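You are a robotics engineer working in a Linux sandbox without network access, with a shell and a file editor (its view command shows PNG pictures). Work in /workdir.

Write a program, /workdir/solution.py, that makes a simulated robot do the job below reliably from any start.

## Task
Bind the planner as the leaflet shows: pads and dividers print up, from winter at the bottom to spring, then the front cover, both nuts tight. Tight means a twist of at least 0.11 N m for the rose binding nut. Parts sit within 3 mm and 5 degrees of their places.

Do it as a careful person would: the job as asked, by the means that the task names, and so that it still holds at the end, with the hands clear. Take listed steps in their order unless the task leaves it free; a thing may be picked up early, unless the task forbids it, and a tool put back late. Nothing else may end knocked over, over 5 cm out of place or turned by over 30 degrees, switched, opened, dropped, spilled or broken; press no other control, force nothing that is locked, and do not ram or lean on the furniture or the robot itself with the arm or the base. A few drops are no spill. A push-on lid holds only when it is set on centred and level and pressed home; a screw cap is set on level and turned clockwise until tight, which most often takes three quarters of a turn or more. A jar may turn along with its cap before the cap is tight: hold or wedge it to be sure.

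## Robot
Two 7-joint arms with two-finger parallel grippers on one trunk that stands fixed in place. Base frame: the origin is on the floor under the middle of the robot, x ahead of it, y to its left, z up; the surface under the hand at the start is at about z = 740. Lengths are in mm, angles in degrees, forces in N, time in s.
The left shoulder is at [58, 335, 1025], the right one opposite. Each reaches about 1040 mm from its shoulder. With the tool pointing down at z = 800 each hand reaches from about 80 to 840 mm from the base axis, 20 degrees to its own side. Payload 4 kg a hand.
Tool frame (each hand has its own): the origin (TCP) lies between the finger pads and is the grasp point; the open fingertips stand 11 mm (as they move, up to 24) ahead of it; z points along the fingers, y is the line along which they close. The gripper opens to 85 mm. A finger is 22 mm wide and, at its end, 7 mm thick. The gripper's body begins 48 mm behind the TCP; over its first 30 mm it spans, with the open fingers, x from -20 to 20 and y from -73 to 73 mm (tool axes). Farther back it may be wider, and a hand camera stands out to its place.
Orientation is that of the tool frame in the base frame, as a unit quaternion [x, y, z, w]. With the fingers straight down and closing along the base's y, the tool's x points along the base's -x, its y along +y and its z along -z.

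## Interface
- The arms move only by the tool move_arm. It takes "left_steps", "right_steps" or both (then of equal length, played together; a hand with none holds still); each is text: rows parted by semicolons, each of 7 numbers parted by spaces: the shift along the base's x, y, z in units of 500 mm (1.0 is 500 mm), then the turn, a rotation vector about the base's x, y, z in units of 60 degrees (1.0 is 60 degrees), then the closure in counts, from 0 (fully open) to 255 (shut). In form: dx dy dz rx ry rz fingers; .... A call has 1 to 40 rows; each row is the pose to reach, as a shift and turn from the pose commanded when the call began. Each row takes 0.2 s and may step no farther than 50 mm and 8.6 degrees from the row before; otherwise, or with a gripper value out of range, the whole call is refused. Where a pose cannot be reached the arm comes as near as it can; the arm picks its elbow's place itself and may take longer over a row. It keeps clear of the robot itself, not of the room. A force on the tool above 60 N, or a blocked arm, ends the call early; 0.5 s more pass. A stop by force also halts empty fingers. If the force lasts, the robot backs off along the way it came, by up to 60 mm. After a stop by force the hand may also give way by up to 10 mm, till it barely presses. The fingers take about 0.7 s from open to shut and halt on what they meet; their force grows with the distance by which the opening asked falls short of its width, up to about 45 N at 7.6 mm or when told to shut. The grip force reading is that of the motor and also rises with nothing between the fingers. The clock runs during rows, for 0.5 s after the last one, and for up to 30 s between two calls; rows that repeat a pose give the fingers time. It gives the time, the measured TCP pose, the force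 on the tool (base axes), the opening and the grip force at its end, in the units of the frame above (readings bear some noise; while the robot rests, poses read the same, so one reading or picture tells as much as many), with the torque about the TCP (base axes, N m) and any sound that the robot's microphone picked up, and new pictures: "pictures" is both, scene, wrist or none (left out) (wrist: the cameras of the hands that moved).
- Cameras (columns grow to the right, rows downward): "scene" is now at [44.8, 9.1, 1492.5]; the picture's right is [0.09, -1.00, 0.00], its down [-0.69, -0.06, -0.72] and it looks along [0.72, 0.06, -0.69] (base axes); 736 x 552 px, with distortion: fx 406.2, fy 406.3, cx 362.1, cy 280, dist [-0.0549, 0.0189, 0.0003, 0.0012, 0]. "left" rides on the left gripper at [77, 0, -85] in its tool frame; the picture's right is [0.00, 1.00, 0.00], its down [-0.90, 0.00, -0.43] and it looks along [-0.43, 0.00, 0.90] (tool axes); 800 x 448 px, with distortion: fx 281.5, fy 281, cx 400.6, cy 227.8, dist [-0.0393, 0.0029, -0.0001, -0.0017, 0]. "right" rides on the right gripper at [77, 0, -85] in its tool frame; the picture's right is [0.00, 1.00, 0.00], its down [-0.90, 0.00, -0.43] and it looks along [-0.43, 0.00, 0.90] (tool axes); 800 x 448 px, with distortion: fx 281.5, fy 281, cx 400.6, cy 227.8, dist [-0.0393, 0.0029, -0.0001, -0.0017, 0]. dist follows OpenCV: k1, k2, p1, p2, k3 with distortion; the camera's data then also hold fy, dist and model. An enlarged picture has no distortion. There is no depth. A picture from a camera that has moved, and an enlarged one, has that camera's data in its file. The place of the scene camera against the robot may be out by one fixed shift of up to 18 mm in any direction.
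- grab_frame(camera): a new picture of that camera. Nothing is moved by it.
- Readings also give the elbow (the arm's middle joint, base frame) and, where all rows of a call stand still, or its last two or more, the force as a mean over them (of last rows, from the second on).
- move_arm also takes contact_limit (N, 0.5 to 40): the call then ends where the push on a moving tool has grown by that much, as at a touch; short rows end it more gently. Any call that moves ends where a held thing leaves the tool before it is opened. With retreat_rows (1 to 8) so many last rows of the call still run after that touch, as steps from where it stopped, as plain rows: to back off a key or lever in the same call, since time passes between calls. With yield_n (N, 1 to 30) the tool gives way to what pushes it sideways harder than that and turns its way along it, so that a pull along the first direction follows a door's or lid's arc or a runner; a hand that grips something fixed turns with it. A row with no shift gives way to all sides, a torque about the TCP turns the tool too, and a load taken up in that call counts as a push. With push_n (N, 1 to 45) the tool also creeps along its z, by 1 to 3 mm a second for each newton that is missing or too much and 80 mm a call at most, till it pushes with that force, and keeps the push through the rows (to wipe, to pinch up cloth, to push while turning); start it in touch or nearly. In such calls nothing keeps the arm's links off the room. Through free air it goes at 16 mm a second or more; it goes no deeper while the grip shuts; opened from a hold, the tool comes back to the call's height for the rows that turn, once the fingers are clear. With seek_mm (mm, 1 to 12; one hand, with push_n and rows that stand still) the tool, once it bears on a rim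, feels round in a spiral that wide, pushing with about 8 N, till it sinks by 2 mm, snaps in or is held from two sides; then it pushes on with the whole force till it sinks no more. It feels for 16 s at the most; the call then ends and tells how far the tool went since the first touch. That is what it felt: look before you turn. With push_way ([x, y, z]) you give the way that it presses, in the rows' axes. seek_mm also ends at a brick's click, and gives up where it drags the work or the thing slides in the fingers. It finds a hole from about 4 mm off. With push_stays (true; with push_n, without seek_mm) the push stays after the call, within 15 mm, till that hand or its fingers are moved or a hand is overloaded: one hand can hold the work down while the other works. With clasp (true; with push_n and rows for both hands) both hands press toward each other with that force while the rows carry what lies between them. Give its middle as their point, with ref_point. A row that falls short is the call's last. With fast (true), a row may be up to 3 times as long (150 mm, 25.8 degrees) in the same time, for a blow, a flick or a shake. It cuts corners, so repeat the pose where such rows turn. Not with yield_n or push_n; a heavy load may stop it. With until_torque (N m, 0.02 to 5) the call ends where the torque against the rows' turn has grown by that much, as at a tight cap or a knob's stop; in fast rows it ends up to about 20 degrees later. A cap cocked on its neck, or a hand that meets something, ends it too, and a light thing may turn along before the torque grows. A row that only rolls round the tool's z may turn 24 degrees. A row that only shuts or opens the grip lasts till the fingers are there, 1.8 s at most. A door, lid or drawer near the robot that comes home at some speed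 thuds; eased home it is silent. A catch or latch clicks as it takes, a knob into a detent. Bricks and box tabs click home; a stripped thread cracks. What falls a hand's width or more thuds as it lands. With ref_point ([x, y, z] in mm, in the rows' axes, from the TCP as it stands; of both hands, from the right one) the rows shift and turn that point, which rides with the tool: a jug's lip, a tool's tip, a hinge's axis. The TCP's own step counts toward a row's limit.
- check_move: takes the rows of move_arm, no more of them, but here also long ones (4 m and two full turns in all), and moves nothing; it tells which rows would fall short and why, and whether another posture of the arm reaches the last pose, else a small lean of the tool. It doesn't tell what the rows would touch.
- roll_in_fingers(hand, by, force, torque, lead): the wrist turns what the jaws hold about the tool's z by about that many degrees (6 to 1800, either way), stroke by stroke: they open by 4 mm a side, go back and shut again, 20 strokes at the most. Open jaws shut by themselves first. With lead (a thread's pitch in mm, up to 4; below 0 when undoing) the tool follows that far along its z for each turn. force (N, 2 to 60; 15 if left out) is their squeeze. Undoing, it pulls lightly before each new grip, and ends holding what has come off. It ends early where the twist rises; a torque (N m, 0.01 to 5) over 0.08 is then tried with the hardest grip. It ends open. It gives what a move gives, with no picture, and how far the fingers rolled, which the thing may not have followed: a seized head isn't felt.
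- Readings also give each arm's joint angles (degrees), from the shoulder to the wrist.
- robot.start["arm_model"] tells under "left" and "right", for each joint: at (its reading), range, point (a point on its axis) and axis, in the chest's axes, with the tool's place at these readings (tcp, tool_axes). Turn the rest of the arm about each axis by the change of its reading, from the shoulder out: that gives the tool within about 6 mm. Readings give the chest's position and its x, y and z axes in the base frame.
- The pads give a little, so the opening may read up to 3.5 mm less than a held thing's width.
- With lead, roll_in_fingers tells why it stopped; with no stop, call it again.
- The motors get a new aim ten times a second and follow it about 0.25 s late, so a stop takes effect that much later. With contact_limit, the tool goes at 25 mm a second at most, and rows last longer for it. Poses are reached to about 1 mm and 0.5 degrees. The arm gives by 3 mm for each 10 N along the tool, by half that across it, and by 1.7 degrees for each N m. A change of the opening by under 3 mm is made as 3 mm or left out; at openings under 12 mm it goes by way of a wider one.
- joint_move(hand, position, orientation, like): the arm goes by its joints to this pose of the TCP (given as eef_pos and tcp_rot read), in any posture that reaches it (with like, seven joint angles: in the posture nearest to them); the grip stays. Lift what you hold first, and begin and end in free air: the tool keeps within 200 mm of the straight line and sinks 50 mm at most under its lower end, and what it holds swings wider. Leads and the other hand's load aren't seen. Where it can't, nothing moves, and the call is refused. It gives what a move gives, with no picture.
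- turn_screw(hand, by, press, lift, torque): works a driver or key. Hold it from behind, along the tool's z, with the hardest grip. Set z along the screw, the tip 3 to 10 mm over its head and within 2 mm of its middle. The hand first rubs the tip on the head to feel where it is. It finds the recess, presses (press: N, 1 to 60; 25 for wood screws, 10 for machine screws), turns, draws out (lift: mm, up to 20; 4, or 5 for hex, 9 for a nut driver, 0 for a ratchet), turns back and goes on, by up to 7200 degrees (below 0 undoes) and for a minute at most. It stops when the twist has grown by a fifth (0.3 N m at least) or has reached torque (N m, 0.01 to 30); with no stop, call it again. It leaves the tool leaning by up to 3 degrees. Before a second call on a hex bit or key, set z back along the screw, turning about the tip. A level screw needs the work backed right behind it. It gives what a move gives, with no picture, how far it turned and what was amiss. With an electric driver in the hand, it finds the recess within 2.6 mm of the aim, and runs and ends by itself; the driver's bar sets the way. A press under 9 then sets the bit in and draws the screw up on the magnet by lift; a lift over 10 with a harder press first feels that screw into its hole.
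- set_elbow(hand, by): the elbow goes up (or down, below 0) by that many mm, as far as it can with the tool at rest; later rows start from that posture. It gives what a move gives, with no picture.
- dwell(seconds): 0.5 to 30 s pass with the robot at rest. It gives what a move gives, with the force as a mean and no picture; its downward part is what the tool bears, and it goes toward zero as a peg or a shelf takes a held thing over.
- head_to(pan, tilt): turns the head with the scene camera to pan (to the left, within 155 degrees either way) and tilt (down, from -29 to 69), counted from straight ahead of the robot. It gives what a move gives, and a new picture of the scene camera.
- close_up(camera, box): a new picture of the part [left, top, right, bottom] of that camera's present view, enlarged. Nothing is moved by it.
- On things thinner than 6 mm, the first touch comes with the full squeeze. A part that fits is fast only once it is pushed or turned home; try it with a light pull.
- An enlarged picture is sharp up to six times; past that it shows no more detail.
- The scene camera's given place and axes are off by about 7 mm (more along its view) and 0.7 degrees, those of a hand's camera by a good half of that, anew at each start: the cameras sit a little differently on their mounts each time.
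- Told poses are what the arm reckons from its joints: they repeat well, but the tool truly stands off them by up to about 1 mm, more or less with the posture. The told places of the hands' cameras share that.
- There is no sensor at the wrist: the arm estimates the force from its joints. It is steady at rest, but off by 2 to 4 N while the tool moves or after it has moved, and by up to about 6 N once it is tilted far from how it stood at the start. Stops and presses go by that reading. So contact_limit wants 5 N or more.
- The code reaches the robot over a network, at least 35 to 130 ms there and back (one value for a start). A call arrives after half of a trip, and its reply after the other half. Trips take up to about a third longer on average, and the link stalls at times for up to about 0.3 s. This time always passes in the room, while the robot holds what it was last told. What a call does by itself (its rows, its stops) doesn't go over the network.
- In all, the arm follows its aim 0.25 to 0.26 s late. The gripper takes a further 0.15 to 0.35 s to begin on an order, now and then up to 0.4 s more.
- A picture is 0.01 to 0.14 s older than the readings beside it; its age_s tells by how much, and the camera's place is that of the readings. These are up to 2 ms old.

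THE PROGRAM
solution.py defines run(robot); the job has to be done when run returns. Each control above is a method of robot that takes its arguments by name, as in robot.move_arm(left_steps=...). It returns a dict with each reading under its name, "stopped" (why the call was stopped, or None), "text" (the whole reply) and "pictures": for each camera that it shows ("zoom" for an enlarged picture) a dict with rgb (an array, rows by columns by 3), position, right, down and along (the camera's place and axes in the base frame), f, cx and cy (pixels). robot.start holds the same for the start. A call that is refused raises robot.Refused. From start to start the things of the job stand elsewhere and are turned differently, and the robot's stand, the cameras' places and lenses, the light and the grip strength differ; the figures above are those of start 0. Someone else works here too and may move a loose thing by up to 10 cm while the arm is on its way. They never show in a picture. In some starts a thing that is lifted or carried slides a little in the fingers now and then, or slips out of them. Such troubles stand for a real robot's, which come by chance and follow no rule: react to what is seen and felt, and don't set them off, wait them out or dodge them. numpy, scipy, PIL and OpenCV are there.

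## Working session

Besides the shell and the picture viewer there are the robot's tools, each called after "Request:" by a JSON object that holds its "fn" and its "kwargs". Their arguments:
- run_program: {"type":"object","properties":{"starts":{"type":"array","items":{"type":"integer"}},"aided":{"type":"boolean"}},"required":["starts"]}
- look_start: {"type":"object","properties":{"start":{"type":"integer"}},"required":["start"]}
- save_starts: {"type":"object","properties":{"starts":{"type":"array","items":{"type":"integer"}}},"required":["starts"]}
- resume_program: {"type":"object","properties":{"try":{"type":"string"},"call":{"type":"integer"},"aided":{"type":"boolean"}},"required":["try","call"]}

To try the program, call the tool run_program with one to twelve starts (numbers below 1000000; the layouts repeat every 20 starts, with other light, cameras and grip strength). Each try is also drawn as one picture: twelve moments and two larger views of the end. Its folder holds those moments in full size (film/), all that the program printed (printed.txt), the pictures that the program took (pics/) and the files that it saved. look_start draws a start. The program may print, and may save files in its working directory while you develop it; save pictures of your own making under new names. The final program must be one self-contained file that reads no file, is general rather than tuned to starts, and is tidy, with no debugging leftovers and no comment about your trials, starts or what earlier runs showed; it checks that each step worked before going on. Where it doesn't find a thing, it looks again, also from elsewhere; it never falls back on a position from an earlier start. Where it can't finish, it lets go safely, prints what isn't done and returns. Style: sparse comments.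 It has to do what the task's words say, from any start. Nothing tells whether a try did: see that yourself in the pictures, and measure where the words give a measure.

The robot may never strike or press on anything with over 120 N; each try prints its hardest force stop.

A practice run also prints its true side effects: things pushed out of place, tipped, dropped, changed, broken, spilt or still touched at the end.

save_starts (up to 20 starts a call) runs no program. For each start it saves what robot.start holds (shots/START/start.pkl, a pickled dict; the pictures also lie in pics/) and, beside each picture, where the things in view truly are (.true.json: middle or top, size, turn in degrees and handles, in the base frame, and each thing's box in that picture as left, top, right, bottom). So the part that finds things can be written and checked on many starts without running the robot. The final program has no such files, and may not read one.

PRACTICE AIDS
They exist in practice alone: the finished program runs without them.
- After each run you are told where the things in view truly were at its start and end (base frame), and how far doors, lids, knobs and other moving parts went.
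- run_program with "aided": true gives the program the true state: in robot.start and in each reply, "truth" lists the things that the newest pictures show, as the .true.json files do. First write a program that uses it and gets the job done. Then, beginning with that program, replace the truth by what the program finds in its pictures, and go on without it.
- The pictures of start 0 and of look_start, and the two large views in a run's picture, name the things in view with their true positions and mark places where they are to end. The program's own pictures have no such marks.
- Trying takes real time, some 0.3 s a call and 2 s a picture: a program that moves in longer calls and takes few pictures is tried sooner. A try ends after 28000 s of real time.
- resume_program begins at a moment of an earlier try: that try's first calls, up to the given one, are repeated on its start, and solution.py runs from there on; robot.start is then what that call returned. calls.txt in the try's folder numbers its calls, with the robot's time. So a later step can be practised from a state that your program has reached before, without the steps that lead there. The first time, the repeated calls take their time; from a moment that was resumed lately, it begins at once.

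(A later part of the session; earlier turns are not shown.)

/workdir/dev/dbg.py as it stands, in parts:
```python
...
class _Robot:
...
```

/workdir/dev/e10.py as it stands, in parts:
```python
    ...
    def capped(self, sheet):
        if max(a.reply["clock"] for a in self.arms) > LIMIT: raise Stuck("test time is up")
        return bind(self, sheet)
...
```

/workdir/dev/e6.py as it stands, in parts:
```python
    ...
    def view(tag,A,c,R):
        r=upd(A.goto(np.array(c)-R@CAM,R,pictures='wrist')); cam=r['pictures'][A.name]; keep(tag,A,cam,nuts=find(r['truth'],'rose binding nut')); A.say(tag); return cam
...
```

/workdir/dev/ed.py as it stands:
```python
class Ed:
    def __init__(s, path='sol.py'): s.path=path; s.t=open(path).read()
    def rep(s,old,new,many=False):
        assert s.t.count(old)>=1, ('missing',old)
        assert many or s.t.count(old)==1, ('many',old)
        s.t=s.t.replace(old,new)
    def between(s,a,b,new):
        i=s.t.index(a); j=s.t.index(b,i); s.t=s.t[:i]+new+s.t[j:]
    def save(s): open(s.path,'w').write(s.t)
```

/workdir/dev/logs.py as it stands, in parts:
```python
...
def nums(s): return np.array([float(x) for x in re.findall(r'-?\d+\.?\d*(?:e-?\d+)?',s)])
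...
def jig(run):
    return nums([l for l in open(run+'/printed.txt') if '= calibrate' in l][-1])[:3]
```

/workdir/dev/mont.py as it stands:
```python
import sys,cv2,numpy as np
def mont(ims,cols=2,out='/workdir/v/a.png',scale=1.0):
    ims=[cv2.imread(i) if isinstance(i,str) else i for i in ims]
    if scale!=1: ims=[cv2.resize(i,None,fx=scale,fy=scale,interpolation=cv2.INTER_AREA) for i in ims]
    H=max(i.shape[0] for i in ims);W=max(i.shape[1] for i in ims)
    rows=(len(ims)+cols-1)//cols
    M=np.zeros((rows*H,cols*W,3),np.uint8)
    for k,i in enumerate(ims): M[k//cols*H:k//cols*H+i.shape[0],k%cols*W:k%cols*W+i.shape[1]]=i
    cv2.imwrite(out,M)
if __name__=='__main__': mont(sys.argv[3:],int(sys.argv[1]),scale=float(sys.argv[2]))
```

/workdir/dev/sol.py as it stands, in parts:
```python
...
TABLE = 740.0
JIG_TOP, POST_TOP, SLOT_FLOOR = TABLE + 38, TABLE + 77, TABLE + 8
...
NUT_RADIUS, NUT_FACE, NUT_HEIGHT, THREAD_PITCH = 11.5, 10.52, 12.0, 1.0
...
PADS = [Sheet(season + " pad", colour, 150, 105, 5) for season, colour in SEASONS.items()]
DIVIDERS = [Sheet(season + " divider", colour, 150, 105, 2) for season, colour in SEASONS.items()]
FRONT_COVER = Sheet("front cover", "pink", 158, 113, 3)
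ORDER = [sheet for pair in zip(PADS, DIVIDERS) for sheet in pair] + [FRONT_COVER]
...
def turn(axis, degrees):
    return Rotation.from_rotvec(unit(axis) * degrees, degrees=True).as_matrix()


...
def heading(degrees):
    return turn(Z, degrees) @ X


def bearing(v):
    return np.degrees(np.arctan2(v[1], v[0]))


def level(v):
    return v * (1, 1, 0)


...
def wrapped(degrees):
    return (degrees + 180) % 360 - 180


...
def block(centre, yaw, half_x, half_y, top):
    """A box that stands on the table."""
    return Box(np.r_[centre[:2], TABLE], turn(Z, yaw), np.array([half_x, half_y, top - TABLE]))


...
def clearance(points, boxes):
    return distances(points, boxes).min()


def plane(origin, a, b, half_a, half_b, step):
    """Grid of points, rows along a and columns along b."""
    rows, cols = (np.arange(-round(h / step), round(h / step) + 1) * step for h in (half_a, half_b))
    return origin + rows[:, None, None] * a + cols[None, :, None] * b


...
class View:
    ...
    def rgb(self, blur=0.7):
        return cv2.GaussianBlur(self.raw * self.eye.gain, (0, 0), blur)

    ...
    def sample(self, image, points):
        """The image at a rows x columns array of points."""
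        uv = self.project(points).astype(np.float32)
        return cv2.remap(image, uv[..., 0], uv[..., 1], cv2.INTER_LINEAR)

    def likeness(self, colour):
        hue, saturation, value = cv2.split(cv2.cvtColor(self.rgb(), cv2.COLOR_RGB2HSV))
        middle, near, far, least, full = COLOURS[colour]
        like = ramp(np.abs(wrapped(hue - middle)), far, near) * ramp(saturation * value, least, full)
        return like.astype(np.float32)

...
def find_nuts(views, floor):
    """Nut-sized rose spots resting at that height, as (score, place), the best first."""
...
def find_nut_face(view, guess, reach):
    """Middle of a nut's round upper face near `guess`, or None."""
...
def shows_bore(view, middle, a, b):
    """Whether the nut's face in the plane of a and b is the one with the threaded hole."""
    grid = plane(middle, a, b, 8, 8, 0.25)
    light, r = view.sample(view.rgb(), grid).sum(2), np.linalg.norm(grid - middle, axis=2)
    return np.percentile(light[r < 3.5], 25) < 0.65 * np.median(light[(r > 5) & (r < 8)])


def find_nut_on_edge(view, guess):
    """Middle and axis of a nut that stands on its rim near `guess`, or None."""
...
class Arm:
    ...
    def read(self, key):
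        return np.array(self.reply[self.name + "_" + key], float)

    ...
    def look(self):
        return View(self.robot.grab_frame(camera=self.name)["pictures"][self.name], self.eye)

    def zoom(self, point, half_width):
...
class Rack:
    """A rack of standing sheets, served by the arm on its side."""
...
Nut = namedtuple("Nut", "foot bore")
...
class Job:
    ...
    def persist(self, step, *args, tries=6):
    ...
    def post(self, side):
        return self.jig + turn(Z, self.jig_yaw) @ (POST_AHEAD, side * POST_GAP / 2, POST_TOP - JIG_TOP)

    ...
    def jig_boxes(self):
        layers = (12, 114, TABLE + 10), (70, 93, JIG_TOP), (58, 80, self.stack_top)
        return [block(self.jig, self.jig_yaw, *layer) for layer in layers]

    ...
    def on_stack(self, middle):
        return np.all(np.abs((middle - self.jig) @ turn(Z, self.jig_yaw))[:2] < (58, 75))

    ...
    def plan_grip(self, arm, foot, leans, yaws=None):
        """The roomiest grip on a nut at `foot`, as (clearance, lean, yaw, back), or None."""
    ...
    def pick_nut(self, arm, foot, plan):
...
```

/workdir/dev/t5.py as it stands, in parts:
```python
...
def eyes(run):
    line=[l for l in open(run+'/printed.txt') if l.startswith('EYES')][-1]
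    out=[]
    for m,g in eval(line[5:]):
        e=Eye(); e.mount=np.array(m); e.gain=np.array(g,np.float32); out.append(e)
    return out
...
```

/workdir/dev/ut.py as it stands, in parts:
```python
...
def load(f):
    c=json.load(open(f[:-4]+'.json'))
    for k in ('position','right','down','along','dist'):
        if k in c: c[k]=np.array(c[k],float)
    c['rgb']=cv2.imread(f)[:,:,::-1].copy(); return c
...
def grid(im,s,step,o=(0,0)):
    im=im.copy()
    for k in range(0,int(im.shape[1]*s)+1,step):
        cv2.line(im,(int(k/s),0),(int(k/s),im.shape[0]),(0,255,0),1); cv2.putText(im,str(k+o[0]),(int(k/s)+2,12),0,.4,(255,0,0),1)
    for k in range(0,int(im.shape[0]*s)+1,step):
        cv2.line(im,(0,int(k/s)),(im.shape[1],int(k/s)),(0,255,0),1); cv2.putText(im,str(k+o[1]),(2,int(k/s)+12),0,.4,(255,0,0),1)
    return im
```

```bash
cd /workdir; ls runs/027_start12/pics | grep -E "^(37[0-9])" ; python3 dev/mont.py 3 0.8 runs/027_start12/pics/372_right.png runs/027_start12/pics/373_zoom.png runs/027_start19/pics/402_zoom.png runs/027_start19/pics/417_zoom.png runs/027_start19/pics/423_zoom.png runs/027_start19/pics/427_zoom.png
```

```text
375_zoom.json
375_zoom.png
376_zoom.json
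376_zoom.png
378_right.json
378_right.png[ WARN:0@0.022] global loadsave.cpp:275 findDecoder imread_('runs/027_start12/pics/372_right.png'): can't open/read file: check file path/integrity
[ WARN:0@0.022] global loadsave.cpp:275 findDecoder imread_('runs/027_start12/pics/373_zoom.png'): can't open/read file: check file path/integrity
[ WARN:0@0.048] global loadsave.cpp:275 findDecoder imread_('runs/027_start19/pics/417_zoom.png'): can't open/read file: check file path/integrity
[ WARN:0@0.048] global loadsave.cpp:275 findDecoder imread_('runs/027_start19/pics/423_zoom.png'): can't open/read file: check file path/integrity
[ WARN:0@0.048] global loadsave.cpp:275 findDecoder imread_('runs/027_start19/pics/427_zoom.png'): can't open/read file: check file path/integrity
Traceback (most recent call last):
  File "/workdir/dev/mont.py", line 10, in <module>
    if __name__=='__main__': mont(sys.argv[3:],int(sys.argv[1]),scale=float(sys.argv[2]))
                             ~~~~^^^^^^^^^^^^^^^^^^^^^^^^^^^^^^^^^^^^^^^^^^^^^^^^^^^^^^^^
  File "/workdir/dev/mont.py", line 4, in mont
    if scale!=1: ims=[cv2.resize(i,None,fx=scale,fy=scale,interpolation=cv2.INTER_AREA) for i in ims]
                      ~~~~~~~~~~^^^^^^^^^^^^^^^^^^^^^^^^^^^^^^^^^^^^^^^^^^^^^^^^^^^^^^^
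cv2.error: OpenCV(4.12.0) /io/opencv/modules/imgproc/src/resize.cpp:4208: error: (-215:Assertion failed) !ssize.empty() in function 'resize'
```

View /workdir/v/a.png

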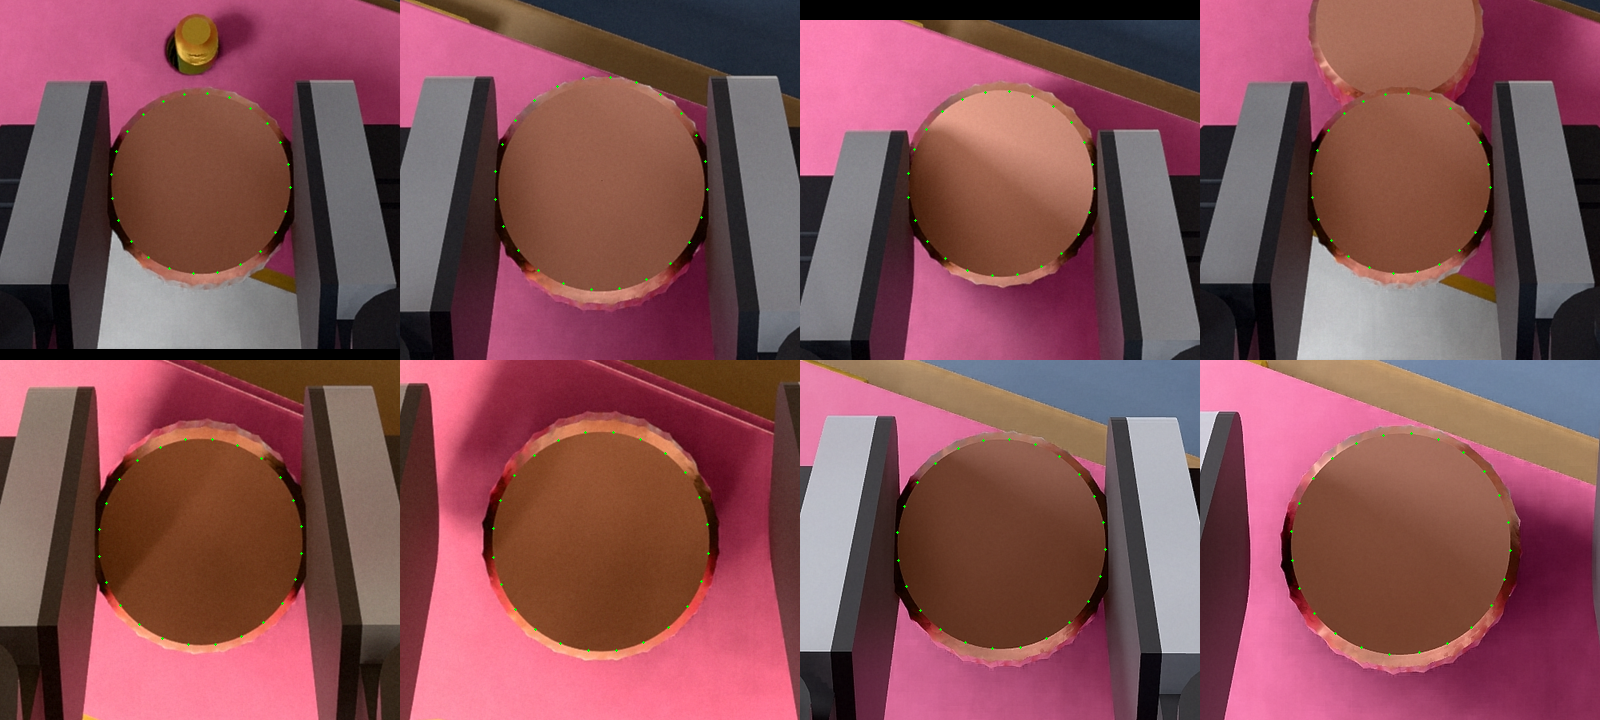

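```bash
cd /workdir; ls runs/027_start12/pics | grep png | sed -n '/^3[6-9]/p' | tr '\n' ' '; echo;  ls runs/027_start19/pics | grep png | sed -n '/^4/p' | tr '\n' ' '; ls runs/027_start12/pics | wc -l; head -c 600 runs/027_start12/calls.txt; sed -n '370,376p' runs/027_start12/calls.txt | cut -c1-150
```

```text
365_zoom.png 369_zoom.png 375_zoom.png 376_zoom.png 378_right.png 380_right.png 382_right.png 383_zoom.png 392_zoom.png 393_zoom.png 395_right.png 397_right.png 399_right.png 
401_zoom.png 402_zoom.png 404_right.png 406_right.png 408_right.png 409_zoom.png 419_zoom.png 420_zoom.png 422_right.png 425_right.png 427_right.png 428_zoom.png 434_zoom.png 439_zoom.png 440_zoom.png 442_right.png 444_right.png 446_right.png 447_zoom.png 449_right.png 451_right.png 454_right.png 455_zoom.png 457_left.png 459_left.png 462_right.png 463_zoom.png 469_zoom.png 473_zoom.png 362
1 7.3 s joint_move
2 15.6 s joint_move
3 17.4 s move_arm
4 17.6 s grab_frame
5 19.4 s move_arm
6 19.5 s grab_frame
7 21.4 s move_arm
8 21.5 s grab_frame
9 23.3 s move_arm
10 23.4 s grab_frame
11 25.1 s move_arm
12 25.1 s grab_frame
13 27.0 s move_arm
14 27.1 s grab_frame
15 29.9 s move_arm
16 30.0 s close_up
17 33.3 s move_arm
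18 33.4 s close_up
19 35.2 s move_arm
20 35.3 s close_up
21 35.5 s close_up
22 36.7 s move_arm
23 39.4 s joint_move
24 42.2 s move_arm
25 42.3 s close_up
26 45.6 s move_arm
27 45.7 s close_up
28 47.5 s move_arm
29 47.6 s close_up
30 47.7 s close_up
31 49.0 s move_arm
32 370 636.2 s grab_frame
371 639.0 s move_arm
372 639.1 s grab_frame
373 639.2 s close_up
374 641.5 s move_arm
375 641.6 s grab_frame
376 643.4 s move_arm
```

```bash
cd /workdir; cat > dev/pic.py <<'E'
import sys, os, re
def pic(run, call):
    calls=[int(l.split()[0]) for l in open(run+'/calls.txt') if l.split()[-1] in ('grab_frame','close_up')]
    files=sorted(f for f in os.listdir(run+'/pics') if f.endswith('.png') and not f.startswith('000'))
    files.sort(key=lambda f:int(f.split('_')[0]))
    return run+'/pics/'+files[calls.index(call)]
if __name__=='__main__': print(' '.join(pic(sys.argv[1],int(c)) for c in sys.argv[2:]))
E
python3 dev/mont.py 3 0.8 $(python3 dev/pic.py runs/027_start12 372 373) $(python3 dev/pic.py runs/027_start19 402 417 423 427)
```

```text
(no output)
```

View /workdir/v/a.png

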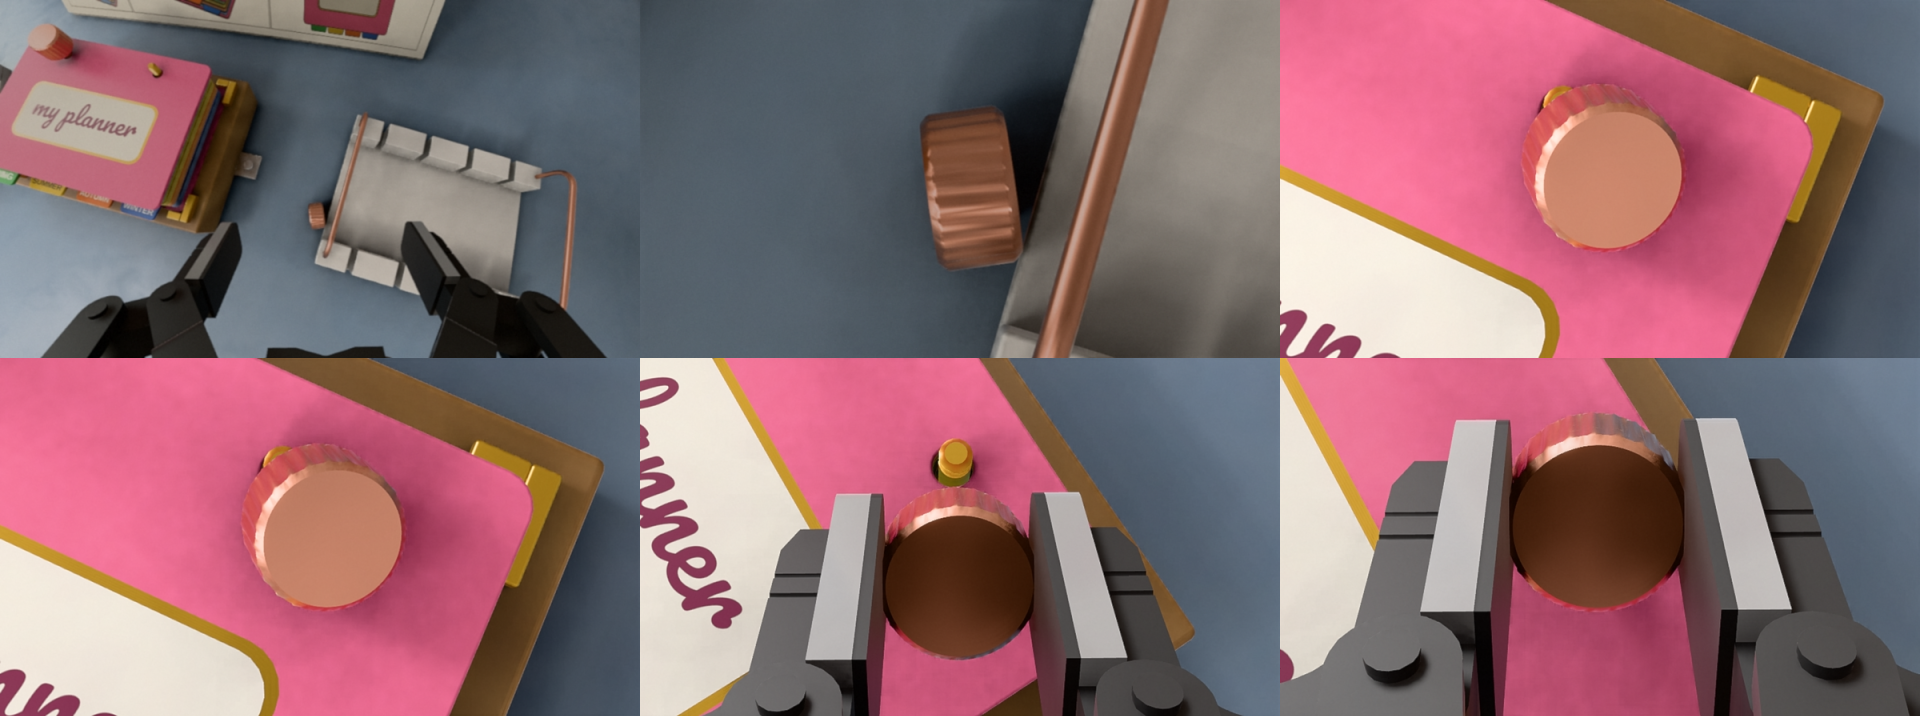

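```bash
cd /workdir; grep -n -B14 "did not close on the nut" runs/027_start19/printed.txt | cut -c1-190; echo; grep -n -B12 -A12 "did not close on the nut" runs/023_start23/printed.txt | cut -c1-190; grep -c "did not close on the nut" runs/02[2-7]*/printed.txt | grep -v ":0"; grep -c "## pick_nut" runs/02[2-7]*/printed.txt | awk -F: '{s+=$2} END {print s}'
```

```text
401-## inspect_nut (left, [639.53 130.67 740.  ])
402-273 t=483.4 move l p[617.9 137.6 844.5] e246 q[ 21  36   3 113  18  -5 -19] F[-1.2 -1.2 -0.4] T[ 0.2  -0.19  0.07] w85.1 g0 
403-274 pic grab_frame left
404-   = find_nuts ((0.97, [622.   10.5 740. ]), (0.96, [640. 132. 740.]), (0.72, [562.  301.5 740. ]), (0.62, [481.   43.5 740. ]), (0.57, [560.5 166.5 740. ]))
405-275 pic close_up left
406-   = find_nut_face [639.38 131.68 750.95]
407-   = shows_bore False
408-   = inspect_nut Nut(foot=array([639.38, 131.68, 740.  ]), bore=array([-0., -0., -1.]))
409-## seen (array([639.38, 131.68, 740.  ]), array([-0., -0., -1.])) TRUTH [([639.0, 131.0, 746.0], 0), ([622.0, 10.0, 746.0], 0)]
410-## pick_nut (left, [639.38 131.68 740.  ], (76.45, 35, -19.28, 2.50))
411-276 t=485.0 move l p[633.1 134.  788.9] e226 q[ 22  44   5 110  18 -10 -18] F[-1.6  0.2 -0.6] T[ 0.15 -0.26  0.  ] w33.9 g0 
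412-277 t=486.6 move l p[632.5 134.1 767.4] e216 q[ 23  47   6 111  17 -13 -18] F[-2.2 -0.5 -0.1] T[ 0.08 -0.31  0.11] w33.9 g0 
413-278 t=487.9 move l p[632.4 134.2 767.3] e216 q[ 23  47   6 111  17 -13 -18] F[-2.1 -0.7 -0.3] T[ 0.1  -0.29  0.12] w0.0 g22 
414-279 t=489.3 move l p[632.3 134.2 767.3] e216 q[ 23  47   6 111  17 -13 -18] F[-2.3 -0.6 -0.2] T[ 0.09 -0.31  0.11] w33.9 g0 
415:Trying again: the fingers did not close on the nut
--
495-## inspect_nut (left, [796.  115.5 809. ])
496-323 t=552.6 move l p[774.7 122.2 909.2] e292 q[  8  46 -14  77  22  24 -16] F[-0.2 -0.6 -0.4] T[ 0.12 -0.12  0.09] w85.1 g0 
497-324 pic grab_frame left
498-   = find_nuts ((0.92, [799. 117. 809.]), (0.52, [658.  36. 809.]))
499-325 pic close_up left
500-   = find_nut_face [797.61 117.75 829.25]
501-   = shows_bore False
502-   = inspect_nut Nut(foot=array([797.61, 117.75, 817.25]), bore=array([-0., -0., -1.]))
503-## seen (array([797.61, 117.75, 817.25]), array([-0., -0., -1.])) TRUTH [([799.0, 117.0, 815.0], 0), ([622.0, 10.0, 746.0], 0)]
504-## pick_nut (left, [797.61 117.75 817.25], (30.79, 35, -16.37, 2.50))
505-326 t=554.5 move l p[790.5 118.9 866.9] e277 q[ 10  51 -11  74  23  22 -17] F[-2.  -1.5 -1. ] T[ 0.28 -0.35  0.22] w33.6 g0 
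506-327 t=556.0 move l p[791.2 119.5 844.9] e279 q[ 10  53 -12  74  23  20 -16] F[-1.5 -0.4 -0.5] T[ 0.15 -0.28  0.14] w33.6 g0 
507-328 t=557.4 move l p[790.9 119.4 846.4] e280 q[ 10  52 -12  74  23  20 -16] F[-3.  -2.1  1.5] T[ 0.23 -0.43  0.18] w0.0 g22 
508-329 t=558.8 move l p[790.9 119.6 846. ] e280 q[ 10  52 -12  74  23  20 -16] F[-1.2 -2.5  1.5] T[ 0.26 -0.39  0.13] w33.6 g0 
509:Trying again: the fingers did not close on the nut

469-332 t=688.7 move r p[661.6 -24.3 845.1] e-225 q[ 22  43  -7  96  37   6 -34] F[2.8 0.4 2.2] T[-0.24  0.59 -0.18] w85.1 g0 
470-333 pic grab_frame right
471-   = find_nuts ((0.96, [683.5 -13.5 740. ]), (0.54, [572.5  16.5 740. ]), (0.50, [ 917.5 -220.5  740. ]), (0.46, [569.5  85.5 740. ]), (0.45, [569.5 292.5 740. ]))
472-334 pic close_up right
473-   = find_nut_face [682.52 -14.08 751.64]
474-   = shows_bore False
475-   = inspect_nut Nut(foot=array([682.52, -14.08, 740.  ]), bore=array([-0., -0., -1.]))
476-## pick_nut (right, [682.52 -14.08 740.  ], (38.04, 38, 27.20, 2.50))
477-335 t=690.8 move r p[675.1 -17.7 789.1] e-176 q[ 29  50   4  96  35  -5 -36] F[3.2 0.2 2.6] T[-0.28  0.6  -0.04] w33.9 g0 
478-336 t=692.4 move r p[675.  -17.6 767.1] e-160 q[ 31  53   7  96  33  -8 -36] F[3.6 0.1 2.4] T[-0.25  0.74  0.04] w33.9 g0 
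479-337 t=693.8 move r p[675.1 -17.8 767.2] e-160 q[ 31  53   7  96  33  -8 -36] F[3.5 0.  2.4] T[-0.24  0.73  0.03] w0.0 g17 
480-338 t=695.1 move r p[675.1 -17.8 767.2] e-160 q[ 31  53   7  96  33  -8 -36] F[3.5 0.1 2.4] T[-0.26  0.73  0.03] w33.9 g0 
481:Trying again: the fingers did not close on the nut
482-## clear_hands ()
483-339 t=696.9 move r p[674.6 -18.2 960. ] e-280 q[ 13  36 -22  88  36  23 -29] F[ 3.  -0.6  1.7] T[-0.22  0.54  0.02] w33.9 g0 
484-340 t=700.5 join r p[ 590.4 -279.8 1009.6] e-339 q[ -1  33 -11  69   6  79 -10] F[ 0.8  1.8 -0.3] T[-0.33  0.15 -0.08] w33.9 g0 
485-## mount_nut (right)
486-341 t=702.5 move r p[ 571.5 -120.3 1008.7] e-271 q[ 27  20  -4  97  23  41 -45] F[2.4 0.5 0.8] T[-0.02  0.3  -0.11] w85.1 g0 
487-342 pic grab_frame right
488-343 t=704.9 move r p[ 571.9  -11.2 1009.5] e-211 q[ 39  28  -3  84  26  50 -55] F[ 2.   1.6 -0.1] T[-0.22  0.24 -0.41] w85.1 g0 
489-344 pic grab_frame right
490-   = find_nuts ((0.91, [725.5 -82.5 740. ]), (0.49, [919.  39. 740.]), (0.48, [917.5  13.5 740. ]), (0.42, [773.5 -43.5 740. ]))
491-   = find_nuts ((0.97, [859.   9. 809.]), (0.62, [734.5 451.5 809. ]), (0.54, [710.5 450.  809. ]), (0.48, [740.5 -48.  809. ]))
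492-## inspect_nut (right, [725.5 -82.5 740. ])
493-345 t=707.3 move r p[704.7 -91.1 844.8] e-258 q[ 15  45  -8  93  35   8 -31] F[1.9 0.8 2.7] T[-0.28  0.56 -0.14] w85.1 g0 
runs/023_start23/printed.txt:1
runs/027_start19/printed.txt:2
65
```

```bash
cd /workdir/dev; cp sol.py sol_v6.py; python3 - <<'E'
from ed import Ed
e=Ed()
e.rep('''    rgb = view.sample(view.rgb(), grid)
    warm = cv2.morphologyEx((rgb[..., 0] > 1.1 * rgb[..., 2]).astype(np.uint8), cv2.MORPH_CLOSE, np.ones((7, 7)))
    for outline in cv2.findContours(warm, cv2.RETR_EXTERNAL, cv2.CHAIN_APPROX_NONE)[0]:
        (col, row), size, angle = cv2.minAreaRect(outline)
        if 10 < min(size) * step < 18 and 19 < max(size) * step < 27:
            return grid[0, 0] + step * (row * X + col * Y), heading(-angle + (90 if size[0] < size[1] else 0))
    return None
''','''    red, green, blue = cv2.split(view.sample(view.rgb(), grid))
    for warm in (red > 1.1 * blue, (red > 1.4 * blue) & (red > 1.3 * green) & (green > 0.9 * blue)):
        warm = cv2.morphologyEx(warm.astype(np.uint8), cv2.MORPH_CLOSE, np.ones((7, 7)))
        for contour in cv2.findContours(warm, cv2.RETR_EXTERNAL, cv2.CHAIN_APPROX_NONE)[0]:
            (col, row), size, angle = cv2.minAreaRect(contour)
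            if 10 < min(size) * step < 18 and 19 < max(size) * step < 27:
                return grid[0, 0] + step * (row * X + col * Y), heading(-angle + (90 if size[0] < size[1] else 0))
    return None
''')
e.rep('''        for outline in cv2.findContours(pink, cv2.RETR_EXTERNAL, cv2.CHAIN_APPROX_NONE)[0]:
            (col, row), size, angle = cv2.minAreaRect(outline)
            size = 2 * np.array(size) + 2
            fit = 4 * cv2.contourArea(outline) /''','''        for contour in cv2.findContours(pink, cv2.RETR_EXTERNAL, cv2.CHAIN_APPROX_NONE)[0]:
            (col, row), size, angle = cv2.minAreaRect(contour)
            size = 2 * np.array(size) + 2
            fit = 4 * cv2.contourArea(contour) /''')
e.rep('''        view = arm.zoom(foot + 10 * Z, 48)
        face = find_nut_face(view, foot + NUT_HEIGHT * Z, 8)
        if face is not None:
            floor = face[2] - NUT_HEIGHT if face[2] > foot[2] + NUT_HEIGHT + 5 else foot[2]
            return Nut(np.r_[face[:2], floor], Z if shows_bore(view, face, X, Y) else -Z)
        found = find_nut_on_edge(view, foot + NUT_RADIUS * Z)
        if found is None:
            return None
''','''        view = arm.zoom(foot + 10 * Z, 48)
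        face = find_nut_face(view, foot + NUT_HEIGHT * Z, 8)
        if face is not None:
            return Nut(np.r_[face[:2], self.floor_under(face)], Z if shows_bore(view, face, X, Y) else -Z)
        found = find_nut_on_edge(view, foot + NUT_RADIUS * Z)
        if found is None:
            return Nut(foot, -Z) if self.leans_on_post(foot) else None
''')
e.rep('''    def inspect_nut(self, arm, foot):
''','''    def floor_under(self, face):
        fixtures = [block(rack.centre, rack.yaw, 68, rack.half_length, SLOT_FLOOR) for rack in self.racks]
        if clearance(np.r_[face[:2], TABLE], fixtures + self.jig_boxes()) > 0:
            return TABLE
        return self.stack_top if self.on_stack(face) else max(face[2] - NUT_HEIGHT, TABLE)

    def leans_on_post(self, foot):
        return any(np.linalg.norm(level(foot - self.post(arm.side))) < 15 for arm in self.arms if arm not in self.capped)

    def is_mounted(self, foot):
        return any(np.linalg.norm(level(foot - tip)) < 14 for tip in self.capped.values())

    def inspect_nut(self, arm, foot):
''')
e.rep('''                    on_post = min(np.linalg.norm(level(foot - self.post(side))) for side in (-1, 1)) < 10
                    if on_jig == (floor > TABLE) and not on_post and self.edge < foot[0] < self.jig[0] + 70:
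                        spots.append((score, foot))
            spots.sort(key=lambda spot: -spot[0])
''','''                    if on_jig == (floor > TABLE) and self.edge < foot[0] < self.jig[0] + 70:
                        spots.append((score, foot))
            spots = sorted((spot for spot in spots if not self.is_mounted(spot[1])), key=lambda spot: -spot[0])
''')
e.rep('''            near = [spot for score, spot in find_nuts([arm.look()], foot[2])
                    if np.linalg.norm(spot - foot) < (125 if score > 0.75 else 15) and spot[0] > self.edge]
''','''            near = [spot for score, spot in find_nuts([arm.look()], foot[2]) if self.may_be_loose(spot)
                    and np.linalg.norm(spot - foot) < (125 if score > 0.75 else 15)]
''')
e.save()
E
grep -n "def search_nuts" -A24 sol.py
```

```text
1468:    def search_nuts(self, arm):
1469-        """Places where a loose nut seems to lie, the likeliest first."""
1470-        for x, offsets in ((600, (90, -20)), (680, (300, 160)), (680, (-220, -100))):
1471-            viewer = arm if offsets[0] > 0 else self.other(arm)
1472-            views = [self.overview(viewer, self.jig[1] + arm.side * out, x) for out in offsets]
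1473-            if viewer is not arm:
1474-                self.withdraw(viewer)
1475-            spots = []
1476-            for floor in (TABLE, self.stack_top):
1477-                for score, foot in find_nuts(views, floor):
1478-                    local = np.abs((foot - self.jig) @ turn(Z, self.jig_yaw))
1479-                    on_jig = local[0] < 70 and local[1] < 93
1480-                    if on_jig == (floor > TABLE) and self.edge < foot[0] < self.jig[0] + 70:
1481-                        spots.append((score, foot))
1482-            spots = sorted((spot for spot in spots if not self.is_mounted(spot[1])), key=lambda spot: -spot[0])
1483-            self.loose_nuts = [foot for score, foot in spots if score > 0.7][:2]
1484-            yield from sorted(self.loose_nuts, key=lambda foot: -arm.side * foot[1])
1485-            yield from [foot for score, foot in spots if score <= 0.7][:2]
1486-
1487-    def floor_under(self, face):
1488-        fixtures = [block(rack.centre, rack.yaw, 68, rack.half_length, SLOT_FLOOR) for rack in self.racks]
1489-        if clearance(np.r_[face[:2], TABLE], fixtures + self.jig_boxes()) > 0:
1490-            return TABLE
1491-        return self.stack_top if self.on_stack(face) else max(face[2] - NUT_HEIGHT, TABLE)
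1492-
```

```bash
cd /workdir/dev; python3 - <<'E'
from ed import Ed
e=Ed()
e.rep('''            spots = []
            for floor in (TABLE, self.stack_top):
                for score, foot in find_nuts(views, floor):
                    local = np.abs((foot - self.jig) @ turn(Z, self.jig_yaw))
                    on_jig = local[0] < 70 and local[1] < 93
                    if on_jig == (floor > TABLE) and self.edge < foot[0] < self.jig[0] + 70:
                        spots.append((score, foot))
            spots = sorted((spot for spot in spots if not self.is_mounted(spot[1])), key=lambda spot: -spot[0])
''','''            spots = find_nuts(views, TABLE) + find_nuts(views, self.stack_top)
            spots = sorted((spot for spot in spots if self.may_be_loose(spot[1])), key=lambda spot: -spot[0])
''')
e.rep('''    def leans_on_post(self, foot):
        return any(np.linalg.norm(level(foot - self.post(arm.side))) < 15 for arm in self.arms if arm not in self.capped)

    def is_mounted(self, foot):
        return any(np.linalg.norm(level(foot - tip)) < 14 for tip in self.capped.values())
''','''    def may_be_loose(self, foot):
        on_jig = np.all(np.abs((foot - self.jig) @ turn(Z, self.jig_yaw))[:2] < (70, 93))
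        mounted = any(np.linalg.norm(level(foot - tip)) < 14 for tip in self.capped.values())
        return on_jig == (foot[2] > JIG_TOP) and not mounted and self.edge < foot[0] < self.jig[0] + 70

    def leans_on_post(self, foot):
        return any(np.linalg.norm(level(foot - self.post(side))) < 15 for side in (-1, 1))
''')
e.rep('''                if plan and plan[0] > 2.5:
                    self.pick_nut(arm, nut.foot, plan)''','''                if plan and plan[0] > 2.5 and not self.leans_on_post(nut.foot):
                    self.pick_nut(arm, nut.foot, plan)''')
e.rep('''                    yaws = [bearing(way * nut.bore)]
                plan = self.plan_grip(arm, nut.foot, [50 if way > 0 else -10] if tip else [0, 10, 20, 35], yaws)
''','''                    yaws = wrapped(bearing(way * nut.bore) + np.array([0] if tip else [0, -15, 15, 165, 180, 195]))
                plan = self.plan_grip(arm, nut.foot, [50 if way > 0 else -10] if tip else [0, 10, -10, 20, 35], yaws)
''')
e.rep('''for back in (2.5,) if lean > 20 else (7, 11, 16):''','''for back in (2.5,) if lean > 20 else (2.5, 7, 11, 16, 19.5):''')
e.save()
E
sed -n '/^def nut_grip/,/^class Rack/p' sol.py; grep -n "EYES\|= calibrate\|= find_slots\|= find_table" ../runs/027_start12/printed.txt | cut -c1-250; grep -n "= find_edge" ../runs/027_start12/printed.txt | tail -8| cut -c1-200; cat logs.py
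```

```text
def nut_grip(foot, lean, yaw, back=2.5):
    """Pose that takes a nut by its rim: the fingers' near corners just clear its floor, `back` behind its axis."""
    axes = leaning(lean, yaw)
    corner = foot - back * heading(yaw) + (1.5 + max(0, -2 * FINGER_HALF * axes[2, 0])) * Z
    return corner + FINGER_HALF * axes[:, 0] - FINGERTIP * axes[:, 2], axes


class Rack:
35:   = calibrate ([764.53  19.61 778.  ], -0.06, 0.30)
36:EYES [([-4.922, 3.429, 7.384, -0.354, -0.018, 0.001], [0.949999988079071, 0.9990000128746033, 1.0499999523162842]), ([-0.416, -0.222, 2.621, 0.061, 0.365, 0.289], [0.9240000247955322, 0.9909999966621399, 1.0850000381469727])]
41:   = find_table_edge 524.53
42:   = find_slots (0.55, [702.44 294.13 861.  ], 24, {..})
43:   = find_slots (0.43, [ 752.03 -261.11  853.  ], -3, {..})
212:   = find_edge (0.80, [673.58 368.28 853.  ], 23.00)
216:   = find_edge (0.93, [673.38 368.74 853.  ], 23.00)
245:   = find_edge (0.85, [ 758.7  -241.94  853.  ], -3.50)
249:   = find_edge (0.74, [ 758.67 -242.44  853.  ], -3.00)
282:   = find_edge (0.97, [721.39 258.21 853.  ], 23.00)
286:   = find_edge (0.93, [721.39 258.21 853.  ], 23.00)
315:   = find_edge (0.88, [704.18 294.9  861.  ], 23.00)
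319:   = find_edge (0.94, [704.44 295.56 861.  ], 23.50)
import json, glob, re, numpy as np
from PIL import Image
import sol
def load(path, eye):
    d=json.load(open(path.replace('.png','.json'))); d['rgb']=np.array(Image.open(path).convert('RGB'))
    v=sol.View(d, eye); v.path=path; return v
def eyes(run):
    line=[l for l in open(run+'/printed.txt') if l.startswith('EYES')][-1]
    out={}
    for name,(m,g) in zip(('left','right'),eval(line[5:])):
        e=sol.Eye(); e.mount=np.array(m); e.gain=np.array(g,np.float32); out[name]=e
    return out
def nums(s): return np.array([float(x) for x in re.findall(r'-?\d+\.?\d*(?:e-?\d+)?',s)])
def events(run):
    """yields (picture path, camera, following result lines, section)"""
    files=sorted((f for f in glob.glob(run+'/pics/*.png') if not f.split('/')[-1].startswith('000')), key=lambda f:int(f.split('/')[-1].split('_')[0]))
    out=[]; sec=''; k=0
    for l in open(run+'/printed.txt'):
        if l.startswith('## bind') or l.startswith('## mount') or l.startswith('## drop'): sec=l.strip()
        m=re.match(r'\s*\d+ pic (\w+) (\w+)',l)
        if m and m.group(1) in('close_up','grab_frame'):
            out.append([files[k],m.group(2),[],sec]); k+=1
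        elif l.startswith('   =') and out: out[-1][2].append(l.strip())
    return out
def jig(run):
    return nums([l for l in open(run+'/printed.txt') if '= calibrate' in l][-1])[:3]
```

```bash
cd /workdir/dev; sed -n 1,25p t12.py; cat > t17.py <<'E'
import sol, logs, pic, numpy as np, pickle, glob
from sol import *
np.set_printoptions(precision=2, suppress=True)
run='../runs/027_start12'
ey=logs.eyes(run)
v=logs.load(pic.pic(run,373),ey['right'])
found=find_nut_on_edge(v,np.array([733,-160.5,751.5])); print(found)
class R: 
    start=pickle.load(open(glob.glob('../shots/12/start.pkl')[0],'rb')); Refused=KeyError
job=Job(R); job.jig=np.array([764.5,19.6,778]); job.edge=524.5; job.bound=list(ORDER); job.lifted=dict.fromkeys(ORDER,1)
job.racks=[Rack(job.arms[0],dict(zip(DIVIDERS+[FRONT_COVER],range(5))),np.array([704,295,861.]),23),Rack(job.arms[1],dict(zip(PADS,range(4))),np.array([757.6,-262.4,853.]),-3)]
foot=found[0]-NUT_RADIUS*Z
for arm in job.arms:
  for lean in [0,10,-10,20,35]:
    for d in (0,-15,15,-25,25,165,180,195):
        p=job.plan_grip(arm,foot,[lean],[wrapped(bearing(found[1])+d)])
        if p: print(arm.name,lean,d,np.array(p))
E
python3 t17.py
```

```text
import pickle, logs, sol, sys, numpy as np, time, cv2
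from sol import *
from PIL import Image
np.set_printoptions(precision=2, suppress=True, linewidth=200)
def prepare(c):
    job=c['job']; sheet=c['sheet']; i=ORDER.index(sheet)
    job.bound=ORDER[:i]; job.lifted={s:1 for s in ORDER[:i+1]}; job.strays={}; job.missed=[]; job.loose_nuts=[]; job.rng=np.random.default_rng(0)
    views=[logs.load(p,c['eyes'][n]) for p,n in c['pics']]
    it=iter(views*2); job.overview=lambda *a: next(it); job.withdraw=lambda a: None
    return job,sheet,views
if __name__=='__main__':
    C=pickle.load(open(sys.argv[1],'rb'))
    fs=sol.find_stray
    def f(*a):
        r=fs(*a); print('   stray %.2f'%r[0],r[1],'x',r[2][:,0],'z',r[2][:,2]); return r
    sol.find_stray=f
    for k in map(int,sys.argv[2:]):
        c=C[k]; job,sheet,views=prepare(c); t=time.time()
        print(k,sheet.name,c['truth'],c['line'])
        try: m,ax=job.locate_sheet(sheet)
        except Stuck as e: print(e); continue
        ims=[]
        for v in views:
            im=(v.raw*255).astype(np.uint8).copy()
            pts=v.project(m+np.array([[-1,-1,0],[1,-1,0],[1,1,0],[-1,1,0]])*(sheet.length/2,sheet.depth/2,0)@ax.T)
NoneTraceback (most recent call last):
  File "/workdir/dev/t17.py", line 12, in <module>
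    foot=found[0]-NUT_RADIUS*Z
         ~~~~~^^^
TypeError: 'NoneType' object is not subscriptable
```

```bash
cd /workdir/dev; grep -l "find_nut_on_edge (" ../runs/*/printed.txt; cat > t18.py <<'E'
import sol, logs, pic, numpy as np, pickle, glob, cv2
from sol import *
run='../runs/027_start12'
ey=logs.eyes(run)
v=logs.load(pic.pic(run,373),ey['right'])
grid=plane(np.array([733,-160.5,751.5]),X,Y,26,26,.25)
rgb=v.sample(v.rgb(),grid); red,green,blue=cv2.split(rgb)
ms=[red>1.1*blue,(red > 1.4 * blue) & (red > 1.3 * green) & (green > 0.9 * blue), v.sample(v.likeness('rose'),grid)>0.3]
out=[(rgb[...,::-1]*255).clip(0,255).astype(np.uint8)]+[np.dstack([m*255]*3).astype(np.uint8) for m in ms]
cv2.imwrite('../v/a.png',cv2.resize(np.hstack(out),None,fx=2,fy=2))
for m in ms:
    m=cv2.morphologyEx(m.astype(np.uint8), cv2.MORPH_CLOSE, np.ones((7, 7)))
    print([np.round(np.array(cv2.minAreaRect(c)[1])*.25,1) for c in cv2.findContours(m, cv2.RETR_EXTERNAL, cv2.CHAIN_APPROX_NONE)[0]])
E
python3 t18.py
```

```text
../runs/027_start12/printed.txt
[array([23.2, 19.9]), array([ 8.5, 48.8])]
[array([22.7, 18.2]), array([ 5. , 48.8])]
[array([2., 0.]), array([23. , 13.4]), array([ 5.2, 48.6])]
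```

View /workdir/v/a.png

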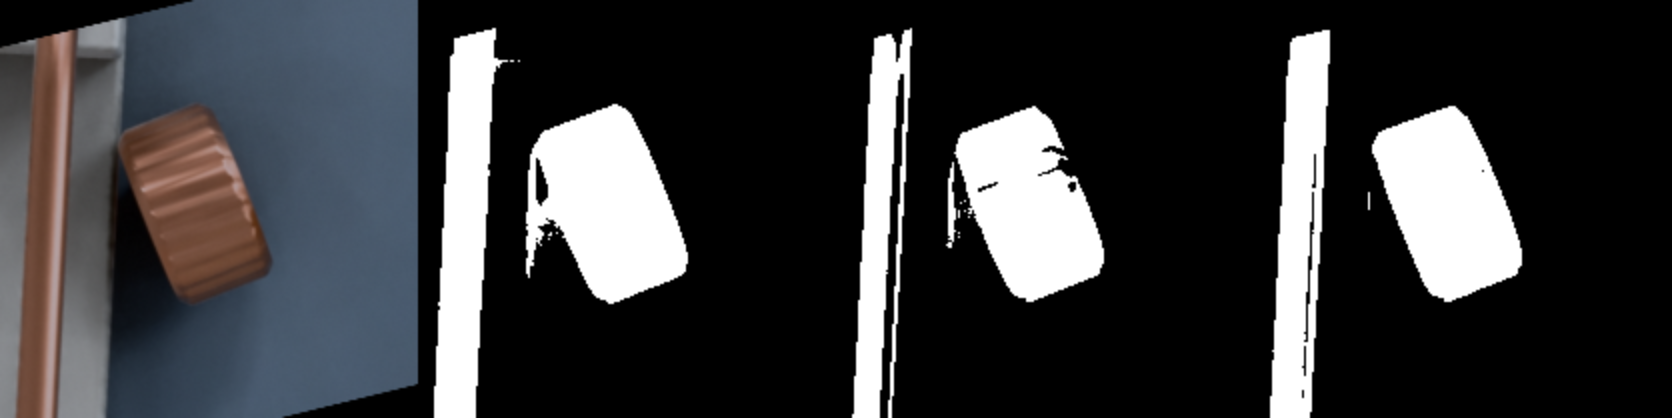

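```bash
cd /workdir/dev; python3 - <<'E'
from ed import Ed
e=Ed()
e.rep('''    red, green, blue = cv2.split(view.sample(view.rgb(), grid))
    for warm in (red > 1.1 * blue, (red > 1.4 * blue) & (red > 1.3 * green) & (green > 0.9 * blue)):
''','''    rgb = view.sample(view.rgb(), grid)
    for warm in (view.sample(view.likeness("rose"), grid) > 0.3, rgb[..., 0] > 1.1 * rgb[..., 2]):
''')
e.save()
E
python3 t17.py
```

```text
(array([ 732.31, -162.35,  751.5 ]), array([ 0.37, -0.93,  0.  ]))
left 35 0 [ -9.54  35.   -68.2    2.5 ]
left 35 15 [ -9.94  35.   -53.2    2.5 ]
left 35 25 [ -9.75  35.   -43.2    2.5 ]
right 0 0 [ -8.8   0.  -68.2  19.5]
right 0 15 [ -9.97   0.   -53.2   11.  ]
right 0 25 [ -9.74   0.   -43.2   11.  ]
right 0 165 [-5.97  0.   96.8   2.5 ]
right 10 0 [ -4.8  10.  -68.2  19.5]
right 10 15 [ -9.9  10.  -53.2  11. ]
right 10 25 [ -9.99  10.   -43.2   11.  ]
right 10 165 [-8.9 10.  96.8  2.5]
right 20 0 [ -2.54  20.   -68.2   19.5 ]
right 20 15 [ -8.97  20.   -53.2   19.5 ]
right 20 25 [ -9.36  20.   -43.2   11.  ]
right 20 165 [-8.95 20.   96.8   2.5 ]
```

```bash
cd /workdir/dev; python3 - <<'E'
from ed import Ed
e=Ed()
e.rep('''spot = plan and plan[0] > 0 and self.free_spot''','''spot = plan and plan[0] > (0 if tip else -4) and self.free_spot''')
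e.save()
E
grep -n "## mount_nut (right)" -B2 ../runs/027_start12/printed.txt | cut -c1-100 | head -12;  grep -n "## mount_nut (right)" -B1 ../runs/027_start19/printed.txt | cut -c1-100 | head -12
cat > mkresume.py <<'E'
import sys, re, logs, numpy as np
run=sys.argv[1]
L=open(run+'/printed.txt').read().splitlines()
eyes=[l for l in L if l.startswith('EYES')][-1][5:]
cal=logs.nums([l for l in L if '= calibrate' in l][-1])
edge=logs.nums([l for l in L if '= find_table_edge' in l][-1])[0]
slots=[logs.nums(l)[1:5].tolist() for l in L if '= find_slots' in l][-2:]
print(f'''

def run(robot):
    robot.start["pictures"] = {{n: robot.grab_frame(camera=n)["pictures"][n] for n in ("left", "right")}}
    robot = _Robot(robot)
    job = Job(robot)
    for arm, (m, g) in zip(job.arms, {eyes}):
        arm.eye.mount, arm.eye.gain = np.array(m), np.array(g, np.float32)
    job.jig, job.jig_yaw, job.edge = np.array({cal[:3].tolist()}), {cal[3]}, {edge}
    job.bound, job.lifted = list(ORDER), dict.fromkeys(ORDER, 1)
    for s, sheets in zip({slots}, (DIVIDERS + [FRONT_COVER], PADS)):
        job.racks.append(Rack(job.arms[int(s[1] < job.jig[1])], dict.fromkeys(sheets, 0), np.array(s[:3]), s[3]))
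    job.capped[job.arms[0]] = job.post(1)
    def nuts(): return [(t["centre"], t["tilt"]) for t in robot.truth or [] if t["name"] == "rose binding nut"]
    inspect = Job.inspect_nut
    def inspect_nut(self, arm, foot):
        r = inspect(self, arm, foot); print("## seen", r and (r.foot, r.bore), "TRUTH", nuts()); return r
    Job.inspect_nut = inspect_nut
    try:
        for arm in job.arms[::-1]:
            job.persist(job.fit_nut, arm, tries=5)
        print("## ALL DONE")
    except Stuck as e:
        print("Stopped:", e)
    finally: print(" " * 2500)
''')
E
(cat sol.py dbg.py; python3 mkresume.py ../runs/027_start12) > ../solution.py; tail -30 ../solution.py | head -16
```

```text
507-333 pic close_up right
508-   = find_nut_face None
509:## mount_nut (right)
--
538-349 pic close_up right
539-   = find_nut_face None
540:## mount_nut (right)
--
570-366 pic close_up right
571-   = find_nut_face None
572:## mount_nut (right)
--
558-   = find_nut_face None
559:## mount_nut (right)
--
591-   = find_nut_face None
592:## mount_nut (right)
--
627-   = find_nut_face None
628:## mount_nut (right)
_finish = _run
def run(robot):
    try: _finish(_Robot(robot))
    finally: print(" " * 2500)


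def run(robot):
    robot.start["pictures"] = {n: robot.grab_frame(camera=n)["pictures"][n] for n in ("left", "right")}
    robot = _Robot(robot)
    job = Job(robot)
    for arm, (m, g) in zip(job.arms, [([-4.922, 3.429, 7.384, -0.354, -0.018, 0.001], [0.949999988079071, 0.9990000128746033, 1.0499999523162842]), ([-0.416, -0.222, 2.621, 0.061, 0.365, 0.289], [0.9240000247955322, 0.9909999966621399, 1.0850000381469727])]):
        arm.eye.mount, arm.eye.gain = np.array(m), np.array(g, np.float32)
    job.jig, job.jig_yaw, job.edge = np.array([764.53, 19.61, 778.0]), -0.06, 524.53
    job.bound, job.lifted = list(ORDER), dict.fromkeys(ORDER, 1)
    for s, sheets in zip([[702.44, 294.13, 861.0, 24.0], [752.03, -261.11, 853.0, -3.0]], (DIVIDERS + [FRONT_COVER], PADS)):
        job.racks.append(Rack(job.arms[int(s[1] < job.jig[1])], dict.fromkeys(sheets, 0), np.array(s[:3]), s[3]))
```

Request:
{"fn": "resume_program", "kwargs": {"try": "027_start12", "call": 364, "aided": true}}

```text
start 12: the program ran to its end; ended at 1295 s after 271 calls; force stops 0; side effects: none; picture: runs/028_start12/film.png
truly, at the start (base frame, mm): blue page pad middle [757.0, -281.0, 800.0], turned -3.0 degrees; blue tab divider middle [689.0, 331.0, 807.0], turned -157.0 degrees; orange page pad middle [761.0, -201.0, 800.0], turned -3.0 degrees; orange tab divider middle [737.0, 221.0, 807.0], turned -157.0 degrees; yellow page pad middle [755.0, -321.0, 800.0], turned -3.0 degrees; yellow tab divider middle [674.0, 368.0, 807.0], turned -157.0 degrees; green page pad middle [759.0, -241.0, 800.0], turned -3.0 degrees; green tab divider middle [721.0, 258.0, 807.0], turned -157.0 degrees; planner front cover middle [705.0, 295.0, 804.0], turned -157.0 degrees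; rose binding nut middle [600.0, 141.0, 746.0], turned -86.0 degrees; rose binding nut middle [619.0, -149.0, 746.0], turned 23.0 degrees; teal earbud case middle [605.0, 610.0, 752.0], turned -20.0 degrees; pink travel mouse middle [620.0, 695.0, 755.0], turned -4.0 degrees; orange battery case middle [700.0, 620.0, 750.0], turned -10.0 degrees; pad rack middle [758.0, -261.0, 771.0], turned -93.0 degrees; grey action camera middle [732.0, 704.0, 761.0], turned 5.0 degrees
truly, at the end (base frame, mm): blue page pad middle [764.0, 20.0, 780.0], turned -90.0 degrees; blue tab divider middle [758.0, 21.0, 784.0], turned -91.0 degrees; orange page pad middle [764.0, 20.0, 787.0], turned -90.0 degrees; orange tab divider middle [758.0, 20.0, 791.0], turned -90.0 degrees; yellow page pad middle [764.0, 20.0, 794.0], turned -90.0 degrees; yellow tab divider middle [758.0, 20.0, 798.0], turned -90.0 degrees; green page pad middle [764.0, 20.0, 801.0], turned -90.0 degrees; green tab divider middle [757.0, 20.0, 805.0], turned -90.0 degrees; planner front cover middle [764.0, 20.0, 807.0], turned -90.0 degrees; rose binding nut middle [806.0, 59.0, 815.0], turned -4.0 degrees; rose binding nut middle [806.0, -21.0, 815.0], turned 55.0 degrees; tab rack middle [705.0, 295.0, 771.0], turned -67.0 degrees; pad rack middle [758.0, -261.0, 771.0], turned -93.0 degrees; planner back cover middle [765.0, 20.0, 796.0], turned -90.0 degrees; teal earbud case middle [605.0, 610.0, 752.0], turned -20.0 degrees; orange battery case middle [700.0, 620.0, 750.0], turned -10.0 degrees
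```

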